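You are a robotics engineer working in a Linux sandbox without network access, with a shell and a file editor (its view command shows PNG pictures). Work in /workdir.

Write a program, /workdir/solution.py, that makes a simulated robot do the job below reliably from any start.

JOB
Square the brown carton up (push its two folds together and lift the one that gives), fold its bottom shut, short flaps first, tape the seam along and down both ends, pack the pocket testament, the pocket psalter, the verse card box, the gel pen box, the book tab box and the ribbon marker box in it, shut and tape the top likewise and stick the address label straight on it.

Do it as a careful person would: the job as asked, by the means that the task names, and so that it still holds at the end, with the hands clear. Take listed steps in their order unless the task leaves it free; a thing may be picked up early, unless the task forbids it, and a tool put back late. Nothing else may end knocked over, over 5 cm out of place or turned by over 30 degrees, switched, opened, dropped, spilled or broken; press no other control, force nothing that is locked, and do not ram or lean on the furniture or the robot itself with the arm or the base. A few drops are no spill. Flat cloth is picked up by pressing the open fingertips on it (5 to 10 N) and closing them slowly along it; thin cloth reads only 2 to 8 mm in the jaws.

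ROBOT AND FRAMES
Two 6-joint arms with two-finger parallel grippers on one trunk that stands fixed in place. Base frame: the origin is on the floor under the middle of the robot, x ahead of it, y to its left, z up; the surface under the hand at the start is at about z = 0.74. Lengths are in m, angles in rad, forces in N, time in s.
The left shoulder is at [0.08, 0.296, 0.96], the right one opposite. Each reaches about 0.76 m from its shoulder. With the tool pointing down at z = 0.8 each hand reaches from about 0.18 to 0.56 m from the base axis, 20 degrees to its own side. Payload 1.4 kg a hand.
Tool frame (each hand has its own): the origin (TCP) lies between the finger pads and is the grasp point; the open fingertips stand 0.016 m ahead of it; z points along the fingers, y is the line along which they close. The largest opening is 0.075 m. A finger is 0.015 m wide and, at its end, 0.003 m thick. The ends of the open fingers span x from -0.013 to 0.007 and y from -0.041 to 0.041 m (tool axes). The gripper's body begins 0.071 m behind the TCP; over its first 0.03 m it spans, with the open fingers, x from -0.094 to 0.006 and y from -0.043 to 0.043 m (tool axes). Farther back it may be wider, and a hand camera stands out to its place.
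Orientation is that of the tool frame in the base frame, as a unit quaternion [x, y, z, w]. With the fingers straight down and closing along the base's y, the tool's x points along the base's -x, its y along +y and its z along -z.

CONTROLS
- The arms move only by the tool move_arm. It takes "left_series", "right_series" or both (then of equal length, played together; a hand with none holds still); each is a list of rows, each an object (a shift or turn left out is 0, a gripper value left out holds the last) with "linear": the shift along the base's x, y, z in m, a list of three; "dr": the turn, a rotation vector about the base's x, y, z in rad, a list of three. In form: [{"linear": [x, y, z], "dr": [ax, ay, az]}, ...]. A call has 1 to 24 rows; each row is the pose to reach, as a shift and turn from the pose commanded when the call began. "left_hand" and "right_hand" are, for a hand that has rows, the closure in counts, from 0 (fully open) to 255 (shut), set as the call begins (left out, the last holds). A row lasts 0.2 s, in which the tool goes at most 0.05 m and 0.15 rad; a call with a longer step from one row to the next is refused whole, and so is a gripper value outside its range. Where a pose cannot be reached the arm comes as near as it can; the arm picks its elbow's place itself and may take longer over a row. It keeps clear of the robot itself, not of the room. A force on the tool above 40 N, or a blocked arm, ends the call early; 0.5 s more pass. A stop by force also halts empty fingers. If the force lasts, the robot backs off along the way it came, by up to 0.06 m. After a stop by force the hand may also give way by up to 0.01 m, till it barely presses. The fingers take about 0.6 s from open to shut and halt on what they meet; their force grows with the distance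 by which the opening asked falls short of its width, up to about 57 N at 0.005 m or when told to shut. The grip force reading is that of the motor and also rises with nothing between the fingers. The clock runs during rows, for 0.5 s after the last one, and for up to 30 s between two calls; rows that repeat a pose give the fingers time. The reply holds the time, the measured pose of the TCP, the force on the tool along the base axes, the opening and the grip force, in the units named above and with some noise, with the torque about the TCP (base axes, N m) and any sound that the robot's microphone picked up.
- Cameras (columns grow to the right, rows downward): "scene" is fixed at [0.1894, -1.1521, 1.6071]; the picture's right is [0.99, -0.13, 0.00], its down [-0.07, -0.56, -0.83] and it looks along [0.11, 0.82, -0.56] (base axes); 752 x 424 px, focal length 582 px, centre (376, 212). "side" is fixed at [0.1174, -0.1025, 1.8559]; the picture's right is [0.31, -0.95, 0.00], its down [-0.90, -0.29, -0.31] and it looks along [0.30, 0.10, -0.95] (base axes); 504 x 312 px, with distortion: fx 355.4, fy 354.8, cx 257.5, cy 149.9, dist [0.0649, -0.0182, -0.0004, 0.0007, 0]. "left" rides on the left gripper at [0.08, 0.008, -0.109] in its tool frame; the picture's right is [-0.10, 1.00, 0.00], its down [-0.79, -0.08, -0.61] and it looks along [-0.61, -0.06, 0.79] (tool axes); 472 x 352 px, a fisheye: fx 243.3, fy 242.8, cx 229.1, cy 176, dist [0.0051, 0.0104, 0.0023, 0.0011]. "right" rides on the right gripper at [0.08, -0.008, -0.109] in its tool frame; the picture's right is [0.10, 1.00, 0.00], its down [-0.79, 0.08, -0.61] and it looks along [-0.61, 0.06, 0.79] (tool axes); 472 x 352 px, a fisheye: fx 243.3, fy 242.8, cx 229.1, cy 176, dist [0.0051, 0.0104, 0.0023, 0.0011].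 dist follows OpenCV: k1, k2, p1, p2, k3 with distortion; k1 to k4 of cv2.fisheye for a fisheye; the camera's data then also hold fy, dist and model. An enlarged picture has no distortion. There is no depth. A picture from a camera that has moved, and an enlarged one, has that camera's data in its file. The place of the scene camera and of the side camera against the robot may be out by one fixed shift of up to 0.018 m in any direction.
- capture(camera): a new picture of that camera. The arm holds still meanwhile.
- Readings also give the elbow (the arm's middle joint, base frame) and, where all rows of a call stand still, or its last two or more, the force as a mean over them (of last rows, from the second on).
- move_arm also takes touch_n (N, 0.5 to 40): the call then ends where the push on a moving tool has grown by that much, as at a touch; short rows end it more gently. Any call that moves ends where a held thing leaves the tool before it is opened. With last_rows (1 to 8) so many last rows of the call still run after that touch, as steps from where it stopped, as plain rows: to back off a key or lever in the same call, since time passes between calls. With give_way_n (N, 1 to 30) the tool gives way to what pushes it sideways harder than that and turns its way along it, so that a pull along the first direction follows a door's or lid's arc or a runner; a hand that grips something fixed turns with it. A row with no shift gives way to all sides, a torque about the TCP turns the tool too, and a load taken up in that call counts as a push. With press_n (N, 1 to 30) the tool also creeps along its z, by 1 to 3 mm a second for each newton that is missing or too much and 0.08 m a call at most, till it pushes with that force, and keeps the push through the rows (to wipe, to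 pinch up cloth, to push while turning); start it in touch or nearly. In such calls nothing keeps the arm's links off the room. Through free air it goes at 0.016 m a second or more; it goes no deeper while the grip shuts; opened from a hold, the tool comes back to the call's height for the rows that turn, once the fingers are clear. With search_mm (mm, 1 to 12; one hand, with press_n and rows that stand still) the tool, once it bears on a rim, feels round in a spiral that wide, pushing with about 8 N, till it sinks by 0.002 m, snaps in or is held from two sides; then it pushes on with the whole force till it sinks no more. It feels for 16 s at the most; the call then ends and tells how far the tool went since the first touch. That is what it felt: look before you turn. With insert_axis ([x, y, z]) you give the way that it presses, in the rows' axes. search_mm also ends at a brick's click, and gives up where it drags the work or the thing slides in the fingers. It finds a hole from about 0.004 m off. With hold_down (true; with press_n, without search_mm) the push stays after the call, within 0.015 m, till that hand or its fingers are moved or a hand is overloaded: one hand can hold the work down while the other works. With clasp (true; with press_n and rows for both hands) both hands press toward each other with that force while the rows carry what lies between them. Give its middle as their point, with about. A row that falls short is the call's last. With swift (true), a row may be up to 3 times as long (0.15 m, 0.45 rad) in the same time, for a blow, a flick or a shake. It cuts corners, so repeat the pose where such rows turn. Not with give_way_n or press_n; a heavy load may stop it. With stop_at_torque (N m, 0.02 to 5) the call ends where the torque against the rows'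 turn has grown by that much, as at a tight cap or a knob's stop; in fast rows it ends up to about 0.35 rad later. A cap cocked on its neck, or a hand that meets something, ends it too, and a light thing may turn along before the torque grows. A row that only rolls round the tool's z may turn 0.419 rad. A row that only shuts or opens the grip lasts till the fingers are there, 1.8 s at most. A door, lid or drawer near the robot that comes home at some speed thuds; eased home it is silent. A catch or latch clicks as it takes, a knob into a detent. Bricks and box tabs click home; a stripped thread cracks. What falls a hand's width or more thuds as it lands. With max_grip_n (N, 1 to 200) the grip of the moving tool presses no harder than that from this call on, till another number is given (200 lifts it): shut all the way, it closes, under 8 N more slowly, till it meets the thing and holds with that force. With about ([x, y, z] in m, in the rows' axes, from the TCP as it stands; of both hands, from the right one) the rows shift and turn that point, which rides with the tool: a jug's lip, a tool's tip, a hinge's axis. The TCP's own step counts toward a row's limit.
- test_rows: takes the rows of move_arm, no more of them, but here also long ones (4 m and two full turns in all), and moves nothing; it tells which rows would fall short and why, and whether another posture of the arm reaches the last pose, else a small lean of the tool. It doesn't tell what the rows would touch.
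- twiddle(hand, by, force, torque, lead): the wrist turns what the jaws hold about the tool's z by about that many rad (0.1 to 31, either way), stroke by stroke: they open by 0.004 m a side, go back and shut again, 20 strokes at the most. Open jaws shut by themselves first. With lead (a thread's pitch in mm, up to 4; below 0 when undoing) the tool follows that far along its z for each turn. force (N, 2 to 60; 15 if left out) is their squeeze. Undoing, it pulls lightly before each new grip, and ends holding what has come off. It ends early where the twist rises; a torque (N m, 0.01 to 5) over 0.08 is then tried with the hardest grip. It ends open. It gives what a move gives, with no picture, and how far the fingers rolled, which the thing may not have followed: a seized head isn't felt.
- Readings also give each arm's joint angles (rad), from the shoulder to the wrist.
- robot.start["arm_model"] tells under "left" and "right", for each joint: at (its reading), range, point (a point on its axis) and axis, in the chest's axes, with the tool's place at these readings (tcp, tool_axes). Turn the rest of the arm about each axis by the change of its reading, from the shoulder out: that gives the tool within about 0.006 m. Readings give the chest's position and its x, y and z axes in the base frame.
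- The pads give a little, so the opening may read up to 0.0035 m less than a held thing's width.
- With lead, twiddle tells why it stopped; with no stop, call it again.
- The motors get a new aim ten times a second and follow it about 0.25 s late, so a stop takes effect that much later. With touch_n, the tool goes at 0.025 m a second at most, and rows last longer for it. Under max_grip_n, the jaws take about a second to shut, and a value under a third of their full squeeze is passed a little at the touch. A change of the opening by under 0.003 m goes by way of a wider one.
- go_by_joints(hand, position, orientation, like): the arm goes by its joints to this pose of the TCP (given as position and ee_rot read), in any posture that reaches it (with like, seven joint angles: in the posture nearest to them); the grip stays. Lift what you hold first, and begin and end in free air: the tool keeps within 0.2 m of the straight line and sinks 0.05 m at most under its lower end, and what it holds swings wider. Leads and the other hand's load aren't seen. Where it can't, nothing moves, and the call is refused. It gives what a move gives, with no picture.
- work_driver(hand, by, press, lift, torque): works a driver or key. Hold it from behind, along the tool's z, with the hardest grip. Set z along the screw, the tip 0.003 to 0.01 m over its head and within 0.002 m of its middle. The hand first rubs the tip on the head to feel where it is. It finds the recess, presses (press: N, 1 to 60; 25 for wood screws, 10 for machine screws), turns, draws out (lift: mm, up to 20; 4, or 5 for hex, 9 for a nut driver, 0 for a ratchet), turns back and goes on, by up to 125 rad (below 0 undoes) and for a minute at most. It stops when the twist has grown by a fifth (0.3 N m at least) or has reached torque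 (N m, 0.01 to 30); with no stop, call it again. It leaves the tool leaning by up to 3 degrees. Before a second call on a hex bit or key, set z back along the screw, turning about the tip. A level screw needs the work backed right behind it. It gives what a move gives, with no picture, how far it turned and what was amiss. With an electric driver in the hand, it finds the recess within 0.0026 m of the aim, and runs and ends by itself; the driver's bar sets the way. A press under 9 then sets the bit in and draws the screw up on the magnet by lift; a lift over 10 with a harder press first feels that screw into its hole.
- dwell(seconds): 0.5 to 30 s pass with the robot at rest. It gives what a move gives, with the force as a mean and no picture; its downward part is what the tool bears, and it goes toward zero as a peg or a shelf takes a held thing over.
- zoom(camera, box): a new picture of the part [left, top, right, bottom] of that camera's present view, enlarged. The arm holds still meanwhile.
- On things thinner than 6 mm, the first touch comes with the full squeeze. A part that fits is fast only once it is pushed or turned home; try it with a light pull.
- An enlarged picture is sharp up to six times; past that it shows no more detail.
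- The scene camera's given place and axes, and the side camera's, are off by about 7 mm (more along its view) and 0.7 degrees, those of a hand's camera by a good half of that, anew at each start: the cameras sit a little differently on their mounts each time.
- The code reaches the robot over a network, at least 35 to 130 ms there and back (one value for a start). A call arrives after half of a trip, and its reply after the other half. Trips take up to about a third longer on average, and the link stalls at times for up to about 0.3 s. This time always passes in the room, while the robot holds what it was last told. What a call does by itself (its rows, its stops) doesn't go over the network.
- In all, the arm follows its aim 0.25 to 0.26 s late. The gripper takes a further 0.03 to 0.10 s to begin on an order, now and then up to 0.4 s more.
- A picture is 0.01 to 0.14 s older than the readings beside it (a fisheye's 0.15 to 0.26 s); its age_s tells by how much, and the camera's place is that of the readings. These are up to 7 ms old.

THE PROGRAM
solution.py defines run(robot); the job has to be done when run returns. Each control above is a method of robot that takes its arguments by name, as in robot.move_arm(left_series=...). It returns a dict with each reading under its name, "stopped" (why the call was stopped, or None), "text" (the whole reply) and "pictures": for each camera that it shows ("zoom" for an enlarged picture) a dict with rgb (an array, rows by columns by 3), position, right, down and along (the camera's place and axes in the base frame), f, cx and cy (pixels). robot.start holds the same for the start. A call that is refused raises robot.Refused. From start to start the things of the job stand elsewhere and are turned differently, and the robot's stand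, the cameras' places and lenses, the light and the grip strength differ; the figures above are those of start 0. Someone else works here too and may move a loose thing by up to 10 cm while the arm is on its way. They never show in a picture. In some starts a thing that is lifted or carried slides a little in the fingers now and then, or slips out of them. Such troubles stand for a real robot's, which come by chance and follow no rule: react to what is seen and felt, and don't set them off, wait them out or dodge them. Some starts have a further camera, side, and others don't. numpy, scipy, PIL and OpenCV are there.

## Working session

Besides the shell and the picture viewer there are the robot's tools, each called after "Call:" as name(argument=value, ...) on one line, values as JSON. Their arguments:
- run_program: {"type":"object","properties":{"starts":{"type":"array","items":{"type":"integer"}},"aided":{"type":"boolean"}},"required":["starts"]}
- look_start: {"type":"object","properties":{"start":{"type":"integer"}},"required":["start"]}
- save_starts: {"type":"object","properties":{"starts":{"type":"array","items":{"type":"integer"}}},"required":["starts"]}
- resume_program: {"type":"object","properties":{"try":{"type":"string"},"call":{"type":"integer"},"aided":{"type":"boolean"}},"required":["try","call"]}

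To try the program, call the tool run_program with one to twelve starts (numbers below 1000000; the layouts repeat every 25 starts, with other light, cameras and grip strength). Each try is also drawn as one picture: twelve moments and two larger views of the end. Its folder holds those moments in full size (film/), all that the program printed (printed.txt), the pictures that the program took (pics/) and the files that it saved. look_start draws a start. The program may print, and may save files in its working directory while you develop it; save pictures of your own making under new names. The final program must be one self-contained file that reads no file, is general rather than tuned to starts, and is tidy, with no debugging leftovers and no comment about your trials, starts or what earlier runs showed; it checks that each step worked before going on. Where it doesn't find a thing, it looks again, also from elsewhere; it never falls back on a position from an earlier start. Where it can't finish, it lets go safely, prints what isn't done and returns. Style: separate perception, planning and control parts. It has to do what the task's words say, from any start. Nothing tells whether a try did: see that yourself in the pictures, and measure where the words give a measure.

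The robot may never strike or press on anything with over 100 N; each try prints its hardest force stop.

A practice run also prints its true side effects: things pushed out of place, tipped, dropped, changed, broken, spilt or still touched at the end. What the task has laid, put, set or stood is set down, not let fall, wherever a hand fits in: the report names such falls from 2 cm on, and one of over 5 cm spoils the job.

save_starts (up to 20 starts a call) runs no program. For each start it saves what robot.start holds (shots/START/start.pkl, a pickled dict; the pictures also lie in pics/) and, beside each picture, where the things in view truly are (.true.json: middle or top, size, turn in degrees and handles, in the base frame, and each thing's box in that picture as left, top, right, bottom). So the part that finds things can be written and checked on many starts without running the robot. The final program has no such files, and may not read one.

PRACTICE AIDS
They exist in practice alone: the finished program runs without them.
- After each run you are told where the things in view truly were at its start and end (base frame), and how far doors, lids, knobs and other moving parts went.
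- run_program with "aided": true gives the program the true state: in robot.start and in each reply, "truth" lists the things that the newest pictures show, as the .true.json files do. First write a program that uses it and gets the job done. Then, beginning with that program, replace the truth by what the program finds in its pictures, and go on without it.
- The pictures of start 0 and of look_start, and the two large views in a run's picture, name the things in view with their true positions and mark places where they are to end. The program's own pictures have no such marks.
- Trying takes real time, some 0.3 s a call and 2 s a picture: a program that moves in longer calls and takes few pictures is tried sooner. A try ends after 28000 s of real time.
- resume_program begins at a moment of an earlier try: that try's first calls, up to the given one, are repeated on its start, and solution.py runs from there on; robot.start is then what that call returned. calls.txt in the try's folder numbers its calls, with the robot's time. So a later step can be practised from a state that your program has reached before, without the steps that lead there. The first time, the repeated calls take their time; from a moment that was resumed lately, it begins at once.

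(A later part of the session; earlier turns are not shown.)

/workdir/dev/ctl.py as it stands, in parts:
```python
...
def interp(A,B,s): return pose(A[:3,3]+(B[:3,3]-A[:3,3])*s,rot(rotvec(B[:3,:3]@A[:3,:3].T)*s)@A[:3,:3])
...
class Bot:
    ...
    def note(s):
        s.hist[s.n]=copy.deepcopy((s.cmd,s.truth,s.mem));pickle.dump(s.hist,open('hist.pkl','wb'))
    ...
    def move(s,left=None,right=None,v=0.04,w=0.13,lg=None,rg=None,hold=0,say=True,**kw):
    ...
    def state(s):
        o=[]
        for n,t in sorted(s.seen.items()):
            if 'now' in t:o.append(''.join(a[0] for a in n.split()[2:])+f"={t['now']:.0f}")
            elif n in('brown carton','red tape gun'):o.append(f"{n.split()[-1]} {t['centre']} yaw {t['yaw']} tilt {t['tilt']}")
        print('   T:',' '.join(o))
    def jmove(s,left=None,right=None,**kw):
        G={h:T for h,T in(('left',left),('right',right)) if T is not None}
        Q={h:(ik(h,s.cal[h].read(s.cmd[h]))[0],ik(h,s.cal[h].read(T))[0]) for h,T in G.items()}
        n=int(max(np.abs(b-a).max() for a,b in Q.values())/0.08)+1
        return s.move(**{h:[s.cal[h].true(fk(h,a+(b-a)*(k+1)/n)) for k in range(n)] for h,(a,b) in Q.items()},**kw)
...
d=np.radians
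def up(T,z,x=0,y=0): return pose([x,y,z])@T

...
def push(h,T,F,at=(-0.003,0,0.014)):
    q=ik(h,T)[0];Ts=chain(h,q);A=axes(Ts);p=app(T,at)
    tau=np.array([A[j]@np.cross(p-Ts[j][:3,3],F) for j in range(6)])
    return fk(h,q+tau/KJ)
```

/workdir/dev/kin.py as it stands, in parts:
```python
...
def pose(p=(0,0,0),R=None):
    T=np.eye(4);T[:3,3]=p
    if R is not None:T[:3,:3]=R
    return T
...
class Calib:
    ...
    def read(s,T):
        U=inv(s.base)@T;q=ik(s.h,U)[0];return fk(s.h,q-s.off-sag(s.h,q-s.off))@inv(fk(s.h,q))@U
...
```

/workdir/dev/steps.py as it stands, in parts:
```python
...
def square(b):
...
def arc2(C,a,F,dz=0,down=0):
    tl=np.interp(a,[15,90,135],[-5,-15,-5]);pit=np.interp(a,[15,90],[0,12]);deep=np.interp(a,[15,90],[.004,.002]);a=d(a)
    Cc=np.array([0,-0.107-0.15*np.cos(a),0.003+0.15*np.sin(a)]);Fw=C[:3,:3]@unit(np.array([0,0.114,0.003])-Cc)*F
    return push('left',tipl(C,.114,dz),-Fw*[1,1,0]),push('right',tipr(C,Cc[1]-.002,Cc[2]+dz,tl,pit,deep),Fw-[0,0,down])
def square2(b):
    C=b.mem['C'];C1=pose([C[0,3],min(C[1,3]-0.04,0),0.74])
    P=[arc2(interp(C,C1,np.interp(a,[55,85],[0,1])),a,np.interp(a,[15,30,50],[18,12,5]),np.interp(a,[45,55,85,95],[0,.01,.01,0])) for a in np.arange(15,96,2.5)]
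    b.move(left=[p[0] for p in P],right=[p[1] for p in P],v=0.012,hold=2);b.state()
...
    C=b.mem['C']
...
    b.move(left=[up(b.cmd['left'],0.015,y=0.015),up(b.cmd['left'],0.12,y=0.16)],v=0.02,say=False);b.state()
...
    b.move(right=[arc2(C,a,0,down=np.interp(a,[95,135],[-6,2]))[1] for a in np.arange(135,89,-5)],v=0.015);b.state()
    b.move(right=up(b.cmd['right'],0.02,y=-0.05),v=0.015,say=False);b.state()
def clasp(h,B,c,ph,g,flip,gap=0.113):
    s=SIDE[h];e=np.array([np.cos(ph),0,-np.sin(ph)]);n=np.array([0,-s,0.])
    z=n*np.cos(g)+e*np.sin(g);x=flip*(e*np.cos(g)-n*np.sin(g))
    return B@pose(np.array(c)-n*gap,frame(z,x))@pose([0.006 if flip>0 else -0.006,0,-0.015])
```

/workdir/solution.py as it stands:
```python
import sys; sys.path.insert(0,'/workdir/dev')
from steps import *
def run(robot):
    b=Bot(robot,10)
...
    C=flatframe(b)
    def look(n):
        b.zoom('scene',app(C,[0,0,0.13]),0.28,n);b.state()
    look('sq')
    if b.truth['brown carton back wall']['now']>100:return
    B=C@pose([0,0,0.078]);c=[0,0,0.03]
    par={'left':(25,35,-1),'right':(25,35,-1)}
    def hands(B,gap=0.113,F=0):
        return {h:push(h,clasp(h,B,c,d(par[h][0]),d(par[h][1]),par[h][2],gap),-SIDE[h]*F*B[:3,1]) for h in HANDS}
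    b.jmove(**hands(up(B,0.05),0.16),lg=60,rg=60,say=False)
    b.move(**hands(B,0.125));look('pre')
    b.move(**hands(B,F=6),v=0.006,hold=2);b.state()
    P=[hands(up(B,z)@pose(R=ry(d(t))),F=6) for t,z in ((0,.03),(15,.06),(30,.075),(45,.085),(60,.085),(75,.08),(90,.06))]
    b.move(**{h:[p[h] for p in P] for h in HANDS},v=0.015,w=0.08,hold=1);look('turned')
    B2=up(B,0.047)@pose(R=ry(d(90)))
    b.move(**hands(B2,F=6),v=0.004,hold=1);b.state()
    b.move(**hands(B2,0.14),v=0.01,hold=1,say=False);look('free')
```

Call:
run_program(starts=[10], aided=true)

```text
start 10: the program crashed; ended at 31 s after 15 calls; force stops 1, the hardest at 40 N; side effects: none; picture: runs/021_start10/film.png
truly, at the start (base frame, m): brown carton middle [0.387, -0.009, 0.742], turned -100.0 degrees; pocket testament middle [0.304, 0.186, 0.752], turned -78.0 degrees; brown carton inside top [0.343, -0.001, 0.818], turned -100.0 degrees; pocket psalter middle [0.255, 0.299, 0.749], turned 80.0 degrees; verse card box middle [0.423, 0.167, 0.752], turned -91.0 degrees; gel pen box middle [0.547, 0.259, 0.751], turned -179.0 degrees; book tab box middle [0.431, 0.303, 0.75], turned -149.0 degrees; ribbon marker box middle [0.648, 0.311, 0.75], turned -68.0 degrees; address label middle [0.446, -0.493, 0.815], turned -92.0 degrees; brown carton back bottom flap middle [0.274, -0.142, 0.751], turned to 0.0 degrees (shut 90.0, open 0.0); brown carton front bottom flap middle [0.3, 0.006, 0.742], turned to 0.0 degrees (shut 90.0, open 0.0); brown carton left bottom flap middle [0.309, 0.04, 0.748], turned to 0.0 degrees (shut 90.0, open 0.0); brown carton right bottom flap middle [0.272, -0.177, 0.744], turned to -0.0 degrees (shut 90.0, open 0.0); brown carton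 back wall middle [0.362, -0.157, 0.751], turned to 178.0 degrees (shut 90.0, open 0.0); brown carton left wall middle [0.393, 0.026, 0.748], turned to 2.0 degrees (shut 90.0, open 0.0); brown carton right wall middle [0.356, -0.192, 0.744], turned to 2.0 degrees (shut 90.0, open 0.0)
truly, at the end (base frame, m): brown carton middle [0.388, 0.175, 0.742], turned -89.0 degrees; pocket testament middle [0.297, 0.312, 0.752], turned -88.0 degrees; brown carton inside top [0.344, 0.174, 0.818], turned -89.0 degrees; pocket psalter middle [0.243, 0.364, 0.749], turned 102.0 degrees; verse card box middle [0.415, 0.313, 0.752], turned -89.0 degrees; gel pen box middle [0.547, 0.259, 0.751], turned -179.0 degrees; book tab box middle [0.429, 0.379, 0.75], turned -151.0 degrees; ribbon marker box middle [0.648, 0.311, 0.75], turned -68.0 degrees; address label middle [0.446, -0.493, 0.815], turned -92.0 degrees; brown carton left wall middle [0.388, 0.229, 0.793], turned to 39.9 degrees (shut 90.0, open 0.0); brown carton left bottom flap middle [0.303, 0.227, 0.793], turned to 0.6 degrees (shut 90.0, open 0.0); brown carton left top flap middle [0.473, 0.23, 0.793], turned to 0.0 degrees (shut 90.0, open 0.0); brown carton front bottom flap middle [0.3, 0.174, 0.742], turned to 0.2 degrees (shut 90.0, open 0.0); brown carton front top flap middle [0.477, 0.176, 0.742], turned to 0.1 degrees (shut 90.0, open 0.0); brown carton back wall middle [0.39, 0.06, 0.842], turned to 140.1 degrees (shut 90.0, open 0.0); brown carton back bottom flap middle [0.301, 0.059, 0.842], turned to 0.0 degrees (shut 90.0, open 0.0)
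truly, parts that move: brown carton back bottom flap turns from 90 (shut) to 0 (open) degrees: 0 at the start, 0 to 0 on the way, 0 at the end; brown carton front bottom flap turns from 90 (shut) to 0 (open) degrees: 0 at the start, 0 to 0.2 on the way, 0.2 at the end; brown carton left bottom flap turns from 90 (shut) to 0 (open) degrees: 0 at the start, 0 to 0.6 on the way, 0.6 at the end; brown carton right bottom flap turns from 90 (shut) to 0 (open) degrees: -0 at the start, -0 to -0 on the way, -0 at the end; brown carton back wall turns from 90 (shut) to 0 (open) degrees: 178 at the start, 79.7 to 178 on the way, 140.1 at the end; brown carton left wall turns from 90 (shut) to 0 (open) degrees: 2 at the start, 2 to 100.3 on the way, 39.9 at the end; brown carton right wall turns from 90 (shut) to 0 (open) degrees: 2 at the start, 2 to 100.3 on the way, 59.1 at the end; brown carton left top flap turns from 90 (shut) to 0 (open) degrees: 0 at the start, 0 to 0 on the way, 0 at the end
crack 20
#9 t=18.2 l p=[0.3893 0.0708 0.756 ] e=[-1.6  4.7 -2.1] er=[ 1.5  0.1 -0.3] F=[-3.5  4.3  4.4] w=0.0002
#9 t=18.2 r p=[ 0.3856 -0.1376  0.9012] e=[-2.1 -7.7  1.9] er=[-1.9  0.3  0.3] F=[-4.2 -4.8  0.6] w=0.0002
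   T: carton [0.389, -0.05, 0.743] yaw -90.0 tilt 1 bw=80 lbf=0 ltf=0 lw=100 rbf=-0 rtf=-0 rw=100
#10 t=19.1 r p=[ 0.3847 -0.1398  0.8973] e=[ 0.9 -4.   2.2] er=[-0.9 -0.2  0.2] F=[-4.5 -3.7  1.8] w=0.0002
   T: carton [0.39, -0.049, 0.742] yaw -90.0 tilt 0 bbf=0 btf=0 bw=81 lw=99 rbf=-0 rtf=-0 rw=99
#12 t=25.7 r p=[ 0.3785 -0.1324  0.8867] e=[ -3.1 -85.   38.7] er=[-22.2  -1.5   4.8] F=[ 1. -1.  4.] w=0.0002
   TEXT ['stopped in row 16 (right hand): the force on the tool passed its limit at 40 N (the readings are from after the stop); the commanded pose is now the measured one']
   T: carton [0.391, 0.049, 0.742] yaw -91.0 tilt 0 bbf=0 bw=121 lbf=0 lw=59 rbf=-0 rtf=-0 rw=59
#13 t=29.4 r p=[ 0.3886 -0.1453  0.9112] e=[-0.3 13.7 -8.1] er=[ 4.2  0.1 -1.2] F=[-1.9 -1.4 -1.5] w=0.0002
   T: carton [0.388, 0.175, 0.742] yaw -89.0 tilt 0 bbf=0 bw=140 fbf=0 ftf=0 lbf=1 ltf=0 lw=40
   T: carton [0.388, 0.175, 0.742] yaw -89.0 tilt 0 bbf=0 bw=140 fbf=0 ftf=0 lbf=1 ltf=0 lw=40
   T: carton [0.388, 0.175, 0.742] yaw -89.0 tilt 0 bbf=0 bw=140 fbf=0 ftf=0 lbf=1 ltf=0 lw=40
Traceback (most recent call last):
  File "solution.py", line 10, in run
    if b.seen['brown carton right wall']['now']<80:return
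       ~~~~~~^^^^^^^^^^^^^^^^^^^^^^^^^^^
KeyError: 'brown carton right wall'
```

```bash
cd /workdir && tools/v 4 400
```

```text
(no output)
```

View /workdir/view/a.png

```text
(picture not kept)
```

```bash
cd /workdir && python3 - <<'E'
s=open('dev/steps.py').read()
i=s.index("    b.mem['C']=C=C1");j=s.index("def clasp")
s=s[:i]+"""    b.mem['C']=C1;b.note()
def square3(b):
    C=b.mem['C']
    b.move(right=arc2(C,98,3,down=12)[1],hold=1);b.state()
    b.move(left=[up(b.cmd['left'],0.015,y=0.015),up(b.cmd['left'],0.12,y=0.16)],v=0.02,say=False);b.state()
    for a0 in (98,111,124):
        b.move(right=[arc2(C,a,1,down=np.interp(a,[98,135],[12,7]))[1] for a in a0+np.arange(1,5)*3.25],v=0.012);b.state()
    b.move(right=[arc2(C,a,0,down=np.interp(a,[95,135],[-6,2]))[1] for a in np.arange(135,89,-5)],v=0.015);b.state()
    b.move(right=up(b.cmd['right'],0.02,y=-0.05),v=0.015,say=False);b.state()
"""+s[j:]
open('dev/steps.py','w').write(s)
s=open('solution.py').read()
s=s.replace("square(b);square2(b)","square(b);square2(b);square3(b)").replace("b.seen['brown carton right wall']['now']<80","b.truth['brown carton back wall']['now']>100")
open('solution.py','w').write(s)
E
```

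```text
(no output)
```

Call:
run_program(starts=[10], aided=true)

```text
start 10: the program ran to its end; ended at 31 s after 17 calls; force stops 0; side effects: none; picture: runs/022_start10/film.png
truly, at the start (base frame, m): brown carton middle [0.387, -0.009, 0.742], turned -100.0 degrees; pocket testament middle [0.304, 0.186, 0.752], turned -78.0 degrees; brown carton inside top [0.343, -0.001, 0.818], turned -100.0 degrees; pocket psalter middle [0.255, 0.299, 0.749], turned 80.0 degrees; verse card box middle [0.423, 0.167, 0.752], turned -91.0 degrees; gel pen box middle [0.547, 0.259, 0.751], turned -179.0 degrees; book tab box middle [0.431, 0.303, 0.75], turned -149.0 degrees; ribbon marker box middle [0.648, 0.311, 0.75], turned -68.0 degrees; address label middle [0.446, -0.493, 0.815], turned -92.0 degrees; brown carton back bottom flap middle [0.274, -0.142, 0.751], turned to 0.0 degrees (shut 90.0, open 0.0); brown carton front bottom flap middle [0.3, 0.006, 0.742], turned to 0.0 degrees (shut 90.0, open 0.0); brown carton left bottom flap middle [0.309, 0.04, 0.748], turned to 0.0 degrees (shut 90.0, open 0.0); brown carton right bottom flap middle [0.272, -0.177, 0.744], turned to -0.0 degrees (shut 90.0, open 0.0); brown carton back wall middle [0.362, -0.157, 0.751], turned to 178.0 degrees (shut 90.0, open 0.0); brown carton left wall middle [0.393, 0.026, 0.748], turned to 2.0 degrees (shut 90.0, open 0.0); brown carton right wall middle [0.356, -0.192, 0.744], turned to 2.0 degrees (shut 90.0, open 0.0)
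truly, at the end (base frame, m): brown carton middle [0.391, 0.035, 0.742], turned -92.0 degrees; pocket testament middle [0.303, 0.187, 0.752], turned -78.0 degrees; brown carton inside top [0.347, 0.036, 0.818], turned -92.0 degrees; pocket psalter middle [0.255, 0.299, 0.749], turned 80.0 degrees; verse card box middle [0.424, 0.173, 0.752], turned -92.0 degrees; gel pen box middle [0.547, 0.259, 0.751], turned -179.0 degrees; book tab box middle [0.431, 0.303, 0.75], turned -149.0 degrees; ribbon marker box middle [0.648, 0.311, 0.75], turned -68.0 degrees; address label middle [0.446, -0.493, 0.815], turned -92.0 degrees; brown carton left wall middle [0.394, 0.107, 0.809], turned to 58.6 degrees (shut 90.0, open 0.0); brown carton left bottom flap middle [0.309, 0.11, 0.809], turned to 0.6 degrees (shut 90.0, open 0.0); brown carton right wall middle [0.386, -0.116, 0.807], turned to 58.6 degrees (shut 90.0, open 0.0); brown carton left top flap middle [0.479, 0.103, 0.808], turned to 1.3 degrees (shut 90.0, open 0.0); brown carton back wall middle [0.388, -0.043, 0.874], turned to 121.4 degrees (shut 90.0, open 0.0); brown carton right top flap middle [0.471, -0.119, 0.807], turned to -0.0 degrees (shut 90.0, open 0.0); brown carton right bottom flap middle [0.301, -0.113, 0.807], turned to -0.0 degrees (shut 90.0, open 0.0)
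truly, parts that move: brown carton back bottom flap turns from 90 (shut) to 0 (open) degrees: 0 at the start, 0 to 0 on the way, 0 at the end; brown carton front bottom flap turns from 90 (shut) to 0 (open) degrees: 0 at the start, 0 to 0 on the way, 0 at the end; brown carton left bottom flap turns from 90 (shut) to 0 (open) degrees: 0 at the start, 0 to 0.6 on the way, 0.6 at the end; brown carton right bottom flap turns from 90 (shut) to 0 (open) degrees: -0 at the start, -0 to -0 on the way, -0 at the end; brown carton back wall turns from 90 (shut) to 0 (open) degrees: 178 at the start, 66.8 to 178 on the way, 121.4 at the end; brown carton left wall turns from 90 (shut) to 0 (open) degrees: 2 at the start, 2 to 113.2 on the way, 58.6 at the end; brown carton right wall turns from 90 (shut) to 0 (open) degrees: 2 at the start, 2 to 113.2 on the way, 58.6 at the end; brown carton left top flap turns from 90 (shut) to 0 (open) degrees: 0 at the start, 0 to 1.4 on the way, 1.3 at the end
crack 20
#9 t=18.2 l p=[0.3894 0.0706 0.7561] e=[-1.5  4.4 -2.1] er=[ 1.4 -0.1 -0.2] F=[-4.7  3.9  3.5] w=0.0002
#9 t=18.2 r p=[ 0.3859 -0.138   0.9026] e=[-1.7 -8.1  3.3] er=[-1.7  0.1  0.6] F=[-0.9 -2.   4.6] w=0.0002
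   T: carton [0.39, -0.051, 0.743] yaw -91.0 tilt 1 bw=80 lbf=0 ltf=0 lw=100 rbf=-0 rtf=-0 rw=100
#10 t=19.2 r p=[ 0.3761 -0.1368  0.8793] e=[ 0.8 -8.   4.8] er=[-2.  -0.8  0.4] F=[ 1.3 -2.5  7.3] w=0.0002
   T: carton [0.387, -0.058, 0.742] yaw -92.0 tilt 0 bw=74 lbf=0 ltf=1 lw=106 rbf=-0 rtf=-0 rw=106
   T: carton [0.387, -0.057, 0.742] yaw -92.0 tilt 0 bbf=0 btf=0 bw=73 lw=107 rbf=-0 rtf=-0 rw=107
#12 t=23.4 r p=[ 0.3759 -0.1094  0.8716] e=[ 0.8 -4.6  0.4] er=[-0.9 -0.   0.3] F=[-4.3 -5.1  0.5] w=0.0002
   T: carton [0.387, -0.039, 0.742] yaw -92.0 tilt 0 bbf=0 btf=0 bw=70 lw=110 rbf=-0 rtf=-0 rw=110
#13 t=24.9 r p=[ 0.3752 -0.08    0.859 ] e=[-0.5 -2.7  0.6] er=[-0.6 -0.   0.3] F=[-5.  -5.9  1.4] w=0.0002
   T: carton [0.387, 0.004, 0.742] yaw -93.0 tilt 0 bw=72 lbf=0 ltf=1 lw=108 rbf=-0 rtf=-0 rw=108
#14 t=26.2 r p=[ 0.3752 -0.0566  0.8412] e=[-1.  -3.4  2.2] er=[-0.6 -0.1  0.3] F=[-1.4 -1.6  2.5] w=0.0002
   T: carton [0.387, 0.02, 0.742] yaw -93.0 tilt 0 bw=67 lbf=0 ltf=1 lw=113 rbf=-0 rtf=-0 rw=113
#15 t=29.0 r p=[ 0.3879 -0.1581  0.9179] e=[-1.   0.8 -1.4] er=[ 0.4  0.3 -0.3] F=[5.6 5.  1. ] w=0.0002
   T: carton [0.391, 0.035, 0.742] yaw -92.0 tilt 0 bbf=0 btf=0 bw=121 lw=59 rbf=-0 rtf=-0 rw=59
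   T: carton [0.391, 0.035, 0.742] yaw -92.0 tilt 0 bw=121 lbf=1 ltf=1 lw=59 rbf=-0 rtf=-0 rw=59
   T: carton [0.391, 0.035, 0.742] yaw -92.0 tilt 0 bw=121 lbf=1 ltf=1 lw=59 rbf=-0 rtf=-0 rw=59
```

```bash
cd /workdir && tools/v 4 400; head -22 $(ls -d runs/* | tail -1)/printed.txt
```

```text
crack 20
#9 t=18.2 l p=[0.3894 0.0706 0.7561] e=[-1.5  4.4 -2.1] er=[ 1.4 -0.1 -0.2] F=[-4.7  3.9  3.5] w=0.0002
#9 t=18.2 r p=[ 0.3859 -0.138   0.9026] e=[-1.7 -8.1  3.3] er=[-1.7  0.1  0.6] F=[-0.9 -2.   4.6] w=0.0002
   T: carton [0.39, -0.051, 0.743] yaw -91.0 tilt 1 bw=80 lbf=0 ltf=0 lw=100 rbf=-0 rtf=-0 rw=100
#10 t=19.2 r p=[ 0.3761 -0.1368  0.8793] e=[ 0.8 -8.   4.8] er=[-2.  -0.8  0.4] F=[ 1.3 -2.5  7.3] w=0.0002
   T: carton [0.387, -0.058, 0.742] yaw -92.0 tilt 0 bw=74 lbf=0 ltf=1 lw=106 rbf=-0 rtf=-0 rw=106
   T: carton [0.387, -0.057, 0.742] yaw -92.0 tilt 0 bbf=0 btf=0 bw=73 lw=107 rbf=-0 rtf=-0 rw=107
#12 t=23.4 r p=[ 0.3759 -0.1094  0.8716] e=[ 0.8 -4.6  0.4] er=[-0.9 -0.   0.3] F=[-4.3 -5.1  0.5] w=0.0002
   T: carton [0.387, -0.039, 0.742] yaw -92.0 tilt 0 bbf=0 btf=0 bw=70 lw=110 rbf=-0 rtf=-0 rw=110
#13 t=24.9 r p=[ 0.3752 -0.08    0.859 ] e=[-0.5 -2.7  0.6] er=[-0.6 -0.   0.3] F=[-5.  -5.9  1.4] w=0.0002
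   T: carton [0.387, 0.004, 0.742] yaw -93.0 tilt 0 bw=72 lbf=0 ltf=1 lw=108 rbf=-0 rtf=-0 rw=108
#14 t=26.2 r p=[ 0.3752 -0.0566  0.8412] e=[-1.  -3.4  2.2] er=[-0.6 -0.1  0.3] F=[-1.4 -1.6  2.5] w=0.0002
   T: carton [0.387, 0.02, 0.742] yaw -93.0 tilt 0 bw=67 lbf=0 ltf=1 lw=113 rbf=-0 rtf=-0 rw=113
#15 t=29.0 r p=[ 0.3879 -0.1581  0.9179] e=[-1.   0.8 -1.4] er=[ 0.4  0.3 -0.3] F=[5.6 5.  1. ] w=0.0002
   T: carton [0.391, 0.035, 0.742] yaw -92.0 tilt 0 bbf=0 btf=0 bw=121 lw=59 rbf=-0 rtf=-0 rw=59
   T: carton [0.391, 0.035, 0.742] yaw -92.0 tilt 0 bw=121 lbf=1 ltf=1 lw=59 rbf=-0 rtf=-0 rw=59
   T: carton [0.391, 0.035, 0.742] yaw -92.0 tilt 0 bw=121 lbf=1 ltf=1 lw=59 rbf=-0 rtf=-0 rw=59
```

View /workdir/view/a.png

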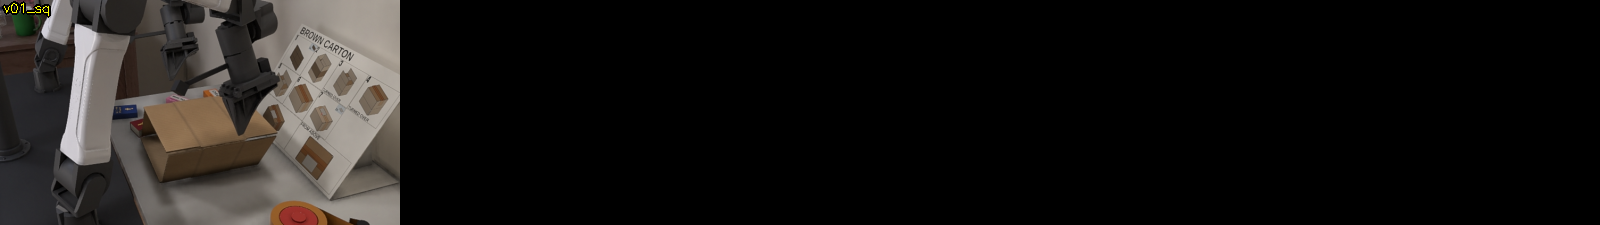

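```bash
cd /workdir
python3 - <<'E'
s=open('dev/steps.py').read()
i=s.index("def square3");j=s.index("def clasp")
s=s[:i]+"""def square3(b):
    C=b.mem['C']
    b.move(right=arc2(C,98,2,down=7)[1],hold=1);b.state()
    def top(a,F,dz=0):
        return push('left',C@pose([0,-0.04-0.15*np.cos(d(a)),0.0065+0.15*np.sin(d(a))+dz],rx(d(-20))@ry(d(-10))@DOWN)@pose([-.005,0,-.015]),np.array([0,0,-F]))
    b.move(left=[up(b.cmd['left'],0.015,y=0.015),up(b.cmd['left'],0.17,y=0.07),top(102,0,.02)],say=False);b.state()
    b.move(left=top(102,12),v=0.008,hold=1);b.state()
    b.move(right=up(b.cmd['right'],0.0,y=-0.09),v=0.02,say=False);b.state()
    for a0 in (102,119):
        b.move(left=[top(a,12) for a in a0+np.arange(1,6)*3.4],v=0.012,hold=1);b.state()
    b.move(left=[top(a,np.interp(a,[90,135],[3,6])) for a in np.arange(135,89,-5)],v=0.015);b.state()
    b.move(left=top(90,0,.04),v=0.015,say=False);b.state()
"""+s[j:]
open('dev/steps.py','w').write(s)
s=open('solution.py').read()
s=s.replace("square(b);square2(b);square3(b)","square3(b)").replace("Bot(robot,10)","Bot(robot,10,22,9)").replace("    b.jmove(**hands","    b.move(left=up(b.cmd['left'],0,y=0.2),say=False)\n    b.jmove(**hands")
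open('solution.py','w').write(s)
E
```

```text
(no output)
```

Call:
resume_program(try="022_start10", call=9, aided=true)

```text
start 10: the program ran to its end; ended at 32 s after 10 calls; force stops 0; side effects: none; picture: runs/023_start10/film.png
truly, at the start (base frame, m): brown carton middle [0.387, -0.009, 0.742], turned -100.0 degrees; pocket testament middle [0.304, 0.186, 0.752], turned -78.0 degrees; brown carton inside top [0.343, -0.001, 0.818], turned -100.0 degrees; pocket psalter middle [0.255, 0.299, 0.749], turned 80.0 degrees; verse card box middle [0.423, 0.167, 0.752], turned -91.0 degrees; gel pen box middle [0.547, 0.259, 0.751], turned -179.0 degrees; book tab box middle [0.431, 0.303, 0.75], turned -149.0 degrees; ribbon marker box middle [0.648, 0.311, 0.75], turned -68.0 degrees; address label middle [0.446, -0.493, 0.815], turned -92.0 degrees; brown carton back bottom flap middle [0.274, -0.142, 0.751], turned to 0.0 degrees (shut 90.0, open 0.0); brown carton front bottom flap middle [0.3, 0.006, 0.742], turned to 0.0 degrees (shut 90.0, open 0.0); brown carton left bottom flap middle [0.309, 0.04, 0.748], turned to 0.0 degrees (shut 90.0, open 0.0); brown carton right bottom flap middle [0.272, -0.177, 0.744], turned to -0.0 degrees (shut 90.0, open 0.0); brown carton back wall middle [0.362, -0.157, 0.751], turned to 178.0 degrees (shut 90.0, open 0.0); brown carton left wall middle [0.393, 0.026, 0.748], turned to 2.0 degrees (shut 90.0, open 0.0); brown carton right wall middle [0.356, -0.192, 0.744], turned to 2.0 degrees (shut 90.0, open 0.0)
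truly, at the end (base frame, m): brown carton middle [0.39, 0.03, 0.742], turned -91.0 degrees; pocket testament middle [0.304, 0.186, 0.752], turned -78.0 degrees; brown carton inside top [0.346, 0.031, 0.818], turned -91.0 degrees; pocket psalter middle [0.255, 0.299, 0.749], turned 80.0 degrees; verse card box middle [0.423, 0.168, 0.752], turned -91.0 degrees; gel pen box middle [0.547, 0.259, 0.751], turned -179.0 degrees; book tab box middle [0.431, 0.303, 0.75], turned -149.0 degrees; ribbon marker box middle [0.648, 0.311, 0.75], turned -68.0 degrees; address label middle [0.446, -0.493, 0.815], turned -92.0 degrees; brown carton right wall middle [0.387, -0.135, 0.795], turned to 44.1 degrees (shut 90.0, open 0.0); brown carton back wall middle [0.388, -0.078, 0.85], turned to 135.9 degrees (shut 90.0, open 0.0); brown carton right bottom flap middle [0.302, -0.133, 0.794], turned to -0.0 degrees (shut 90.0, open 0.0); brown carton right top flap middle [0.472, -0.137, 0.794], turned to -0.0 degrees (shut 90.0, open 0.0); brown carton back bottom flap middle [0.299, -0.076, 0.85], turned to 0.0 degrees (shut 90.0, open 0.0); brown carton back top flap middle [0.477, -0.079, 0.85], turned to 0.0 degrees (shut 90.0, open 0.0); red tape gun middle [0.426, -0.351, 0.769], turned 0.0 degrees
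truly, parts that move: brown carton back bottom flap turns from 90 (shut) to 0 (open) degrees: 0 at the start, 0 to 0 on the way, 0 at the end; brown carton front bottom flap turns from 90 (shut) to 0 (open) degrees: 0 at the start, 0 to 0 on the way, 0 at the end; brown carton left bottom flap turns from 90 (shut) to 0 (open) degrees: 0 at the start, 0 to 0 on the way, 0 at the end; brown carton right bottom flap turns from 90 (shut) to 0 (open) degrees: -0 at the start, -0 to -0 on the way, -0 at the end; brown carton back wall turns from 90 (shut) to 0 (open) degrees: 178 at the start, 77.7 to 178 on the way, 135.9 at the end; brown carton left wall turns from 90 (shut) to 0 (open) degrees: 2 at the start, 2 to 102.3 on the way, 44.1 at the end; brown carton right wall turns from 90 (shut) to 0 (open) degrees: 2 at the start, 2 to 102.3 on the way, 44.1 at the end; brown carton left top flap turns from 90 (shut) to 0 (open) degrees: 0 at the start, 0 to 1.6 on the way, 1.3 at the end
#10 t=19.2 r p=[ 0.3802 -0.1376  0.8895] e=[ 0.7 -6.1  2.9] er=[-1.4 -0.4  0.5] F=[-5.7 -4.7  3.4] w=0.0
   T: carton [0.39, -0.051, 0.743] yaw -91.0 tilt 1 bw=78 lbf=0 ltf=2 lw=102 rbf=-0 rtf=-0 rw=102
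   TEXT ['left hand out of reach, approached as far as the arm can: row 11 (row 11: the arm would meet the other arm; short by 0.025 m and 0.052 rad)']
   T: carton [0.39, 0.03, 0.742] yaw -91.0 tilt 0 bbf=0 btf=0 bw=110 lw=70 rbf=-0 rtf=-0 rw=70
#12 t=22.7 l p=[ 0.3905 -0.0245  0.9292] e=[20.2  1.8 69.6] er=[-11.4  -4.5  -0.7] F=[-5.   3.5 -1.2] w=0.0
   TEXT ['left hand out of reach, approached as far as the arm can: row 1 (row 1: the arm would meet the other arm; short by 0.007 m and 0.017 rad)']
   T: carton [0.39, 0.03, 0.742] yaw -91.0 tilt 0 bbf=0 btf=0 bw=110 lw=70 rbf=-0 rtf=-0 rw=70
   T: carton [0.39, 0.03, 0.742] yaw -91.0 tilt 0 bbf=0 btf=0 bw=136 lw=44 rbf=-0 rtf=-0 rw=44
#14 t=26.1 l p=[0.3864 0.0158 0.9159] e=[17.9  1.6 66.8] er=[-10.4  -4.5  -0.1] F=[ 2.3 -2.4 -0.8] w=0.0
   T: carton [0.39, 0.03, 0.742] yaw -91.0 tilt 0 bbf=0 btf=0 bw=136 lw=44 rbf=-0 rtf=-0 rw=44
#15 t=27.9 l p=[0.3825 0.0499 0.8933] e=[16.1  1.5 66.8] er=[-10.4  -4.4  -0.1] F=[ 7.2 -3.4 -0.1] w=0.0
   T: carton [0.39, 0.03, 0.742] yaw -91.0 tilt 0 bbf=0 bw=136 lbf=0 ltf=1 lw=44 rbf=-0 rw=44
#16 t=30.6 l p=[ 0.4032 -0.0772  0.9673] e=[18.   0.1 69.8] er=[-11.2  -4.5  -1.2] F=[-5.5  5.3 -2.8] w=0.0
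   T: carton [0.39, 0.03, 0.742] yaw -91.0 tilt 0 bbf=0 btf=0 bw=136 rbf=-0 rtf=-0 rw=44 gun [0.426, -0.351, 0.769] yaw 0.0 tilt 0
   T: carton [0.39, 0.03, 0.742] yaw -91.0 tilt 0 bbf=0 btf=0 bw=136 rbf=-0 rtf=-0 rw=44 gun [0.426, -0.351, 0.769] yaw 0.0 tilt 0
   T: carton [0.39, 0.03, 0.742] yaw -91.0 tilt 0 bbf=0 btf=0 bw=136 rbf=-0 rtf=-0 rw=44 gun [0.426, -0.351, 0.769] yaw 0.0 tilt 0
```

```bash
cd /workdir && tools/v 4 400; head -14 $(ls -d runs/* | tail -1)/printed.txt; tail -3 $(ls -d runs/* | tail -1)/calls.txt | cut -c1-150
```

```text
#10 t=19.2 r p=[ 0.3802 -0.1376  0.8895] e=[ 0.7 -6.1  2.9] er=[-1.4 -0.4  0.5] F=[-5.7 -4.7  3.4] w=0.0
   T: carton [0.39, -0.051, 0.743] yaw -91.0 tilt 1 bw=78 lbf=0 ltf=2 lw=102 rbf=-0 rtf=-0 rw=102
   TEXT ['left hand out of reach, approached as far as the arm can: row 11 (row 11: the arm would meet the other arm; short by 0.025 m and 0.052 rad)']
   T: carton [0.39, 0.03, 0.742] yaw -91.0 tilt 0 bbf=0 btf=0 bw=110 lw=70 rbf=-0 rtf=-0 rw=70
#12 t=22.7 l p=[ 0.3905 -0.0245  0.9292] e=[20.2  1.8 69.6] er=[-11.4  -4.5  -0.7] F=[-5.   3.5 -1.2] w=0.0
   TEXT ['left hand out of reach, approached as far as the arm can: row 1 (row 1: the arm would meet the other arm; short by 0.007 m and 0.017 rad)']
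   T: carton [0.39, 0.03, 0.742] yaw -91.0 tilt 0 bbf=0 btf=0 bw=110 lw=70 rbf=-0 rtf=-0 rw=70
   T: carton [0.39, 0.03, 0.742] yaw -91.0 tilt 0 bbf=0 btf=0 bw=136 lw=44 rbf=-0 rtf=-0 rw=44
#14 t=26.1 l p=[0.3864 0.0158 0.9159] e=[17.9  1.6 66.8] er=[-10.4  -4.5  -0.1] F=[ 2.3 -2.4 -0.8] w=0.0
   T: carton [0.39, 0.03, 0.742] yaw -91.0 tilt 0 bbf=0 btf=0 bw=136 lw=44 rbf=-0 rtf=-0 rw=44
#15 t=27.9 l p=[0.3825 0.0499 0.8933] e=[16.1  1.5 66.8] er=[-10.4  -4.4  -0.1] F=[ 7.2 -3.4 -0.1] w=0.0
   T: carton [0.39, 0.03, 0.742] yaw -91.0 tilt 0 bbf=0 bw=136 lbf=0 ltf=1 lw=44 rbf=-0 rw=44
#16 t=30.6 l p=[ 0.4032 -0.0772  0.9673] e=[18.   0.1 69.8] er=[-11.2  -4.5  -1.2] F=[-5.5  5.3 -2.8] w=0.0
   T: carton [0.39, 0.03, 0.742] yaw -91.0 tilt 0 bbf=0 btf=0 bw=136 rbf=-0 rtf=-0 rw=44 gun [0.426, -0.351, 0.769] yaw 0.0 tilt 0
17 32.0 s move_arm
18 32.0 s capture
19 32.1 s zoom
```

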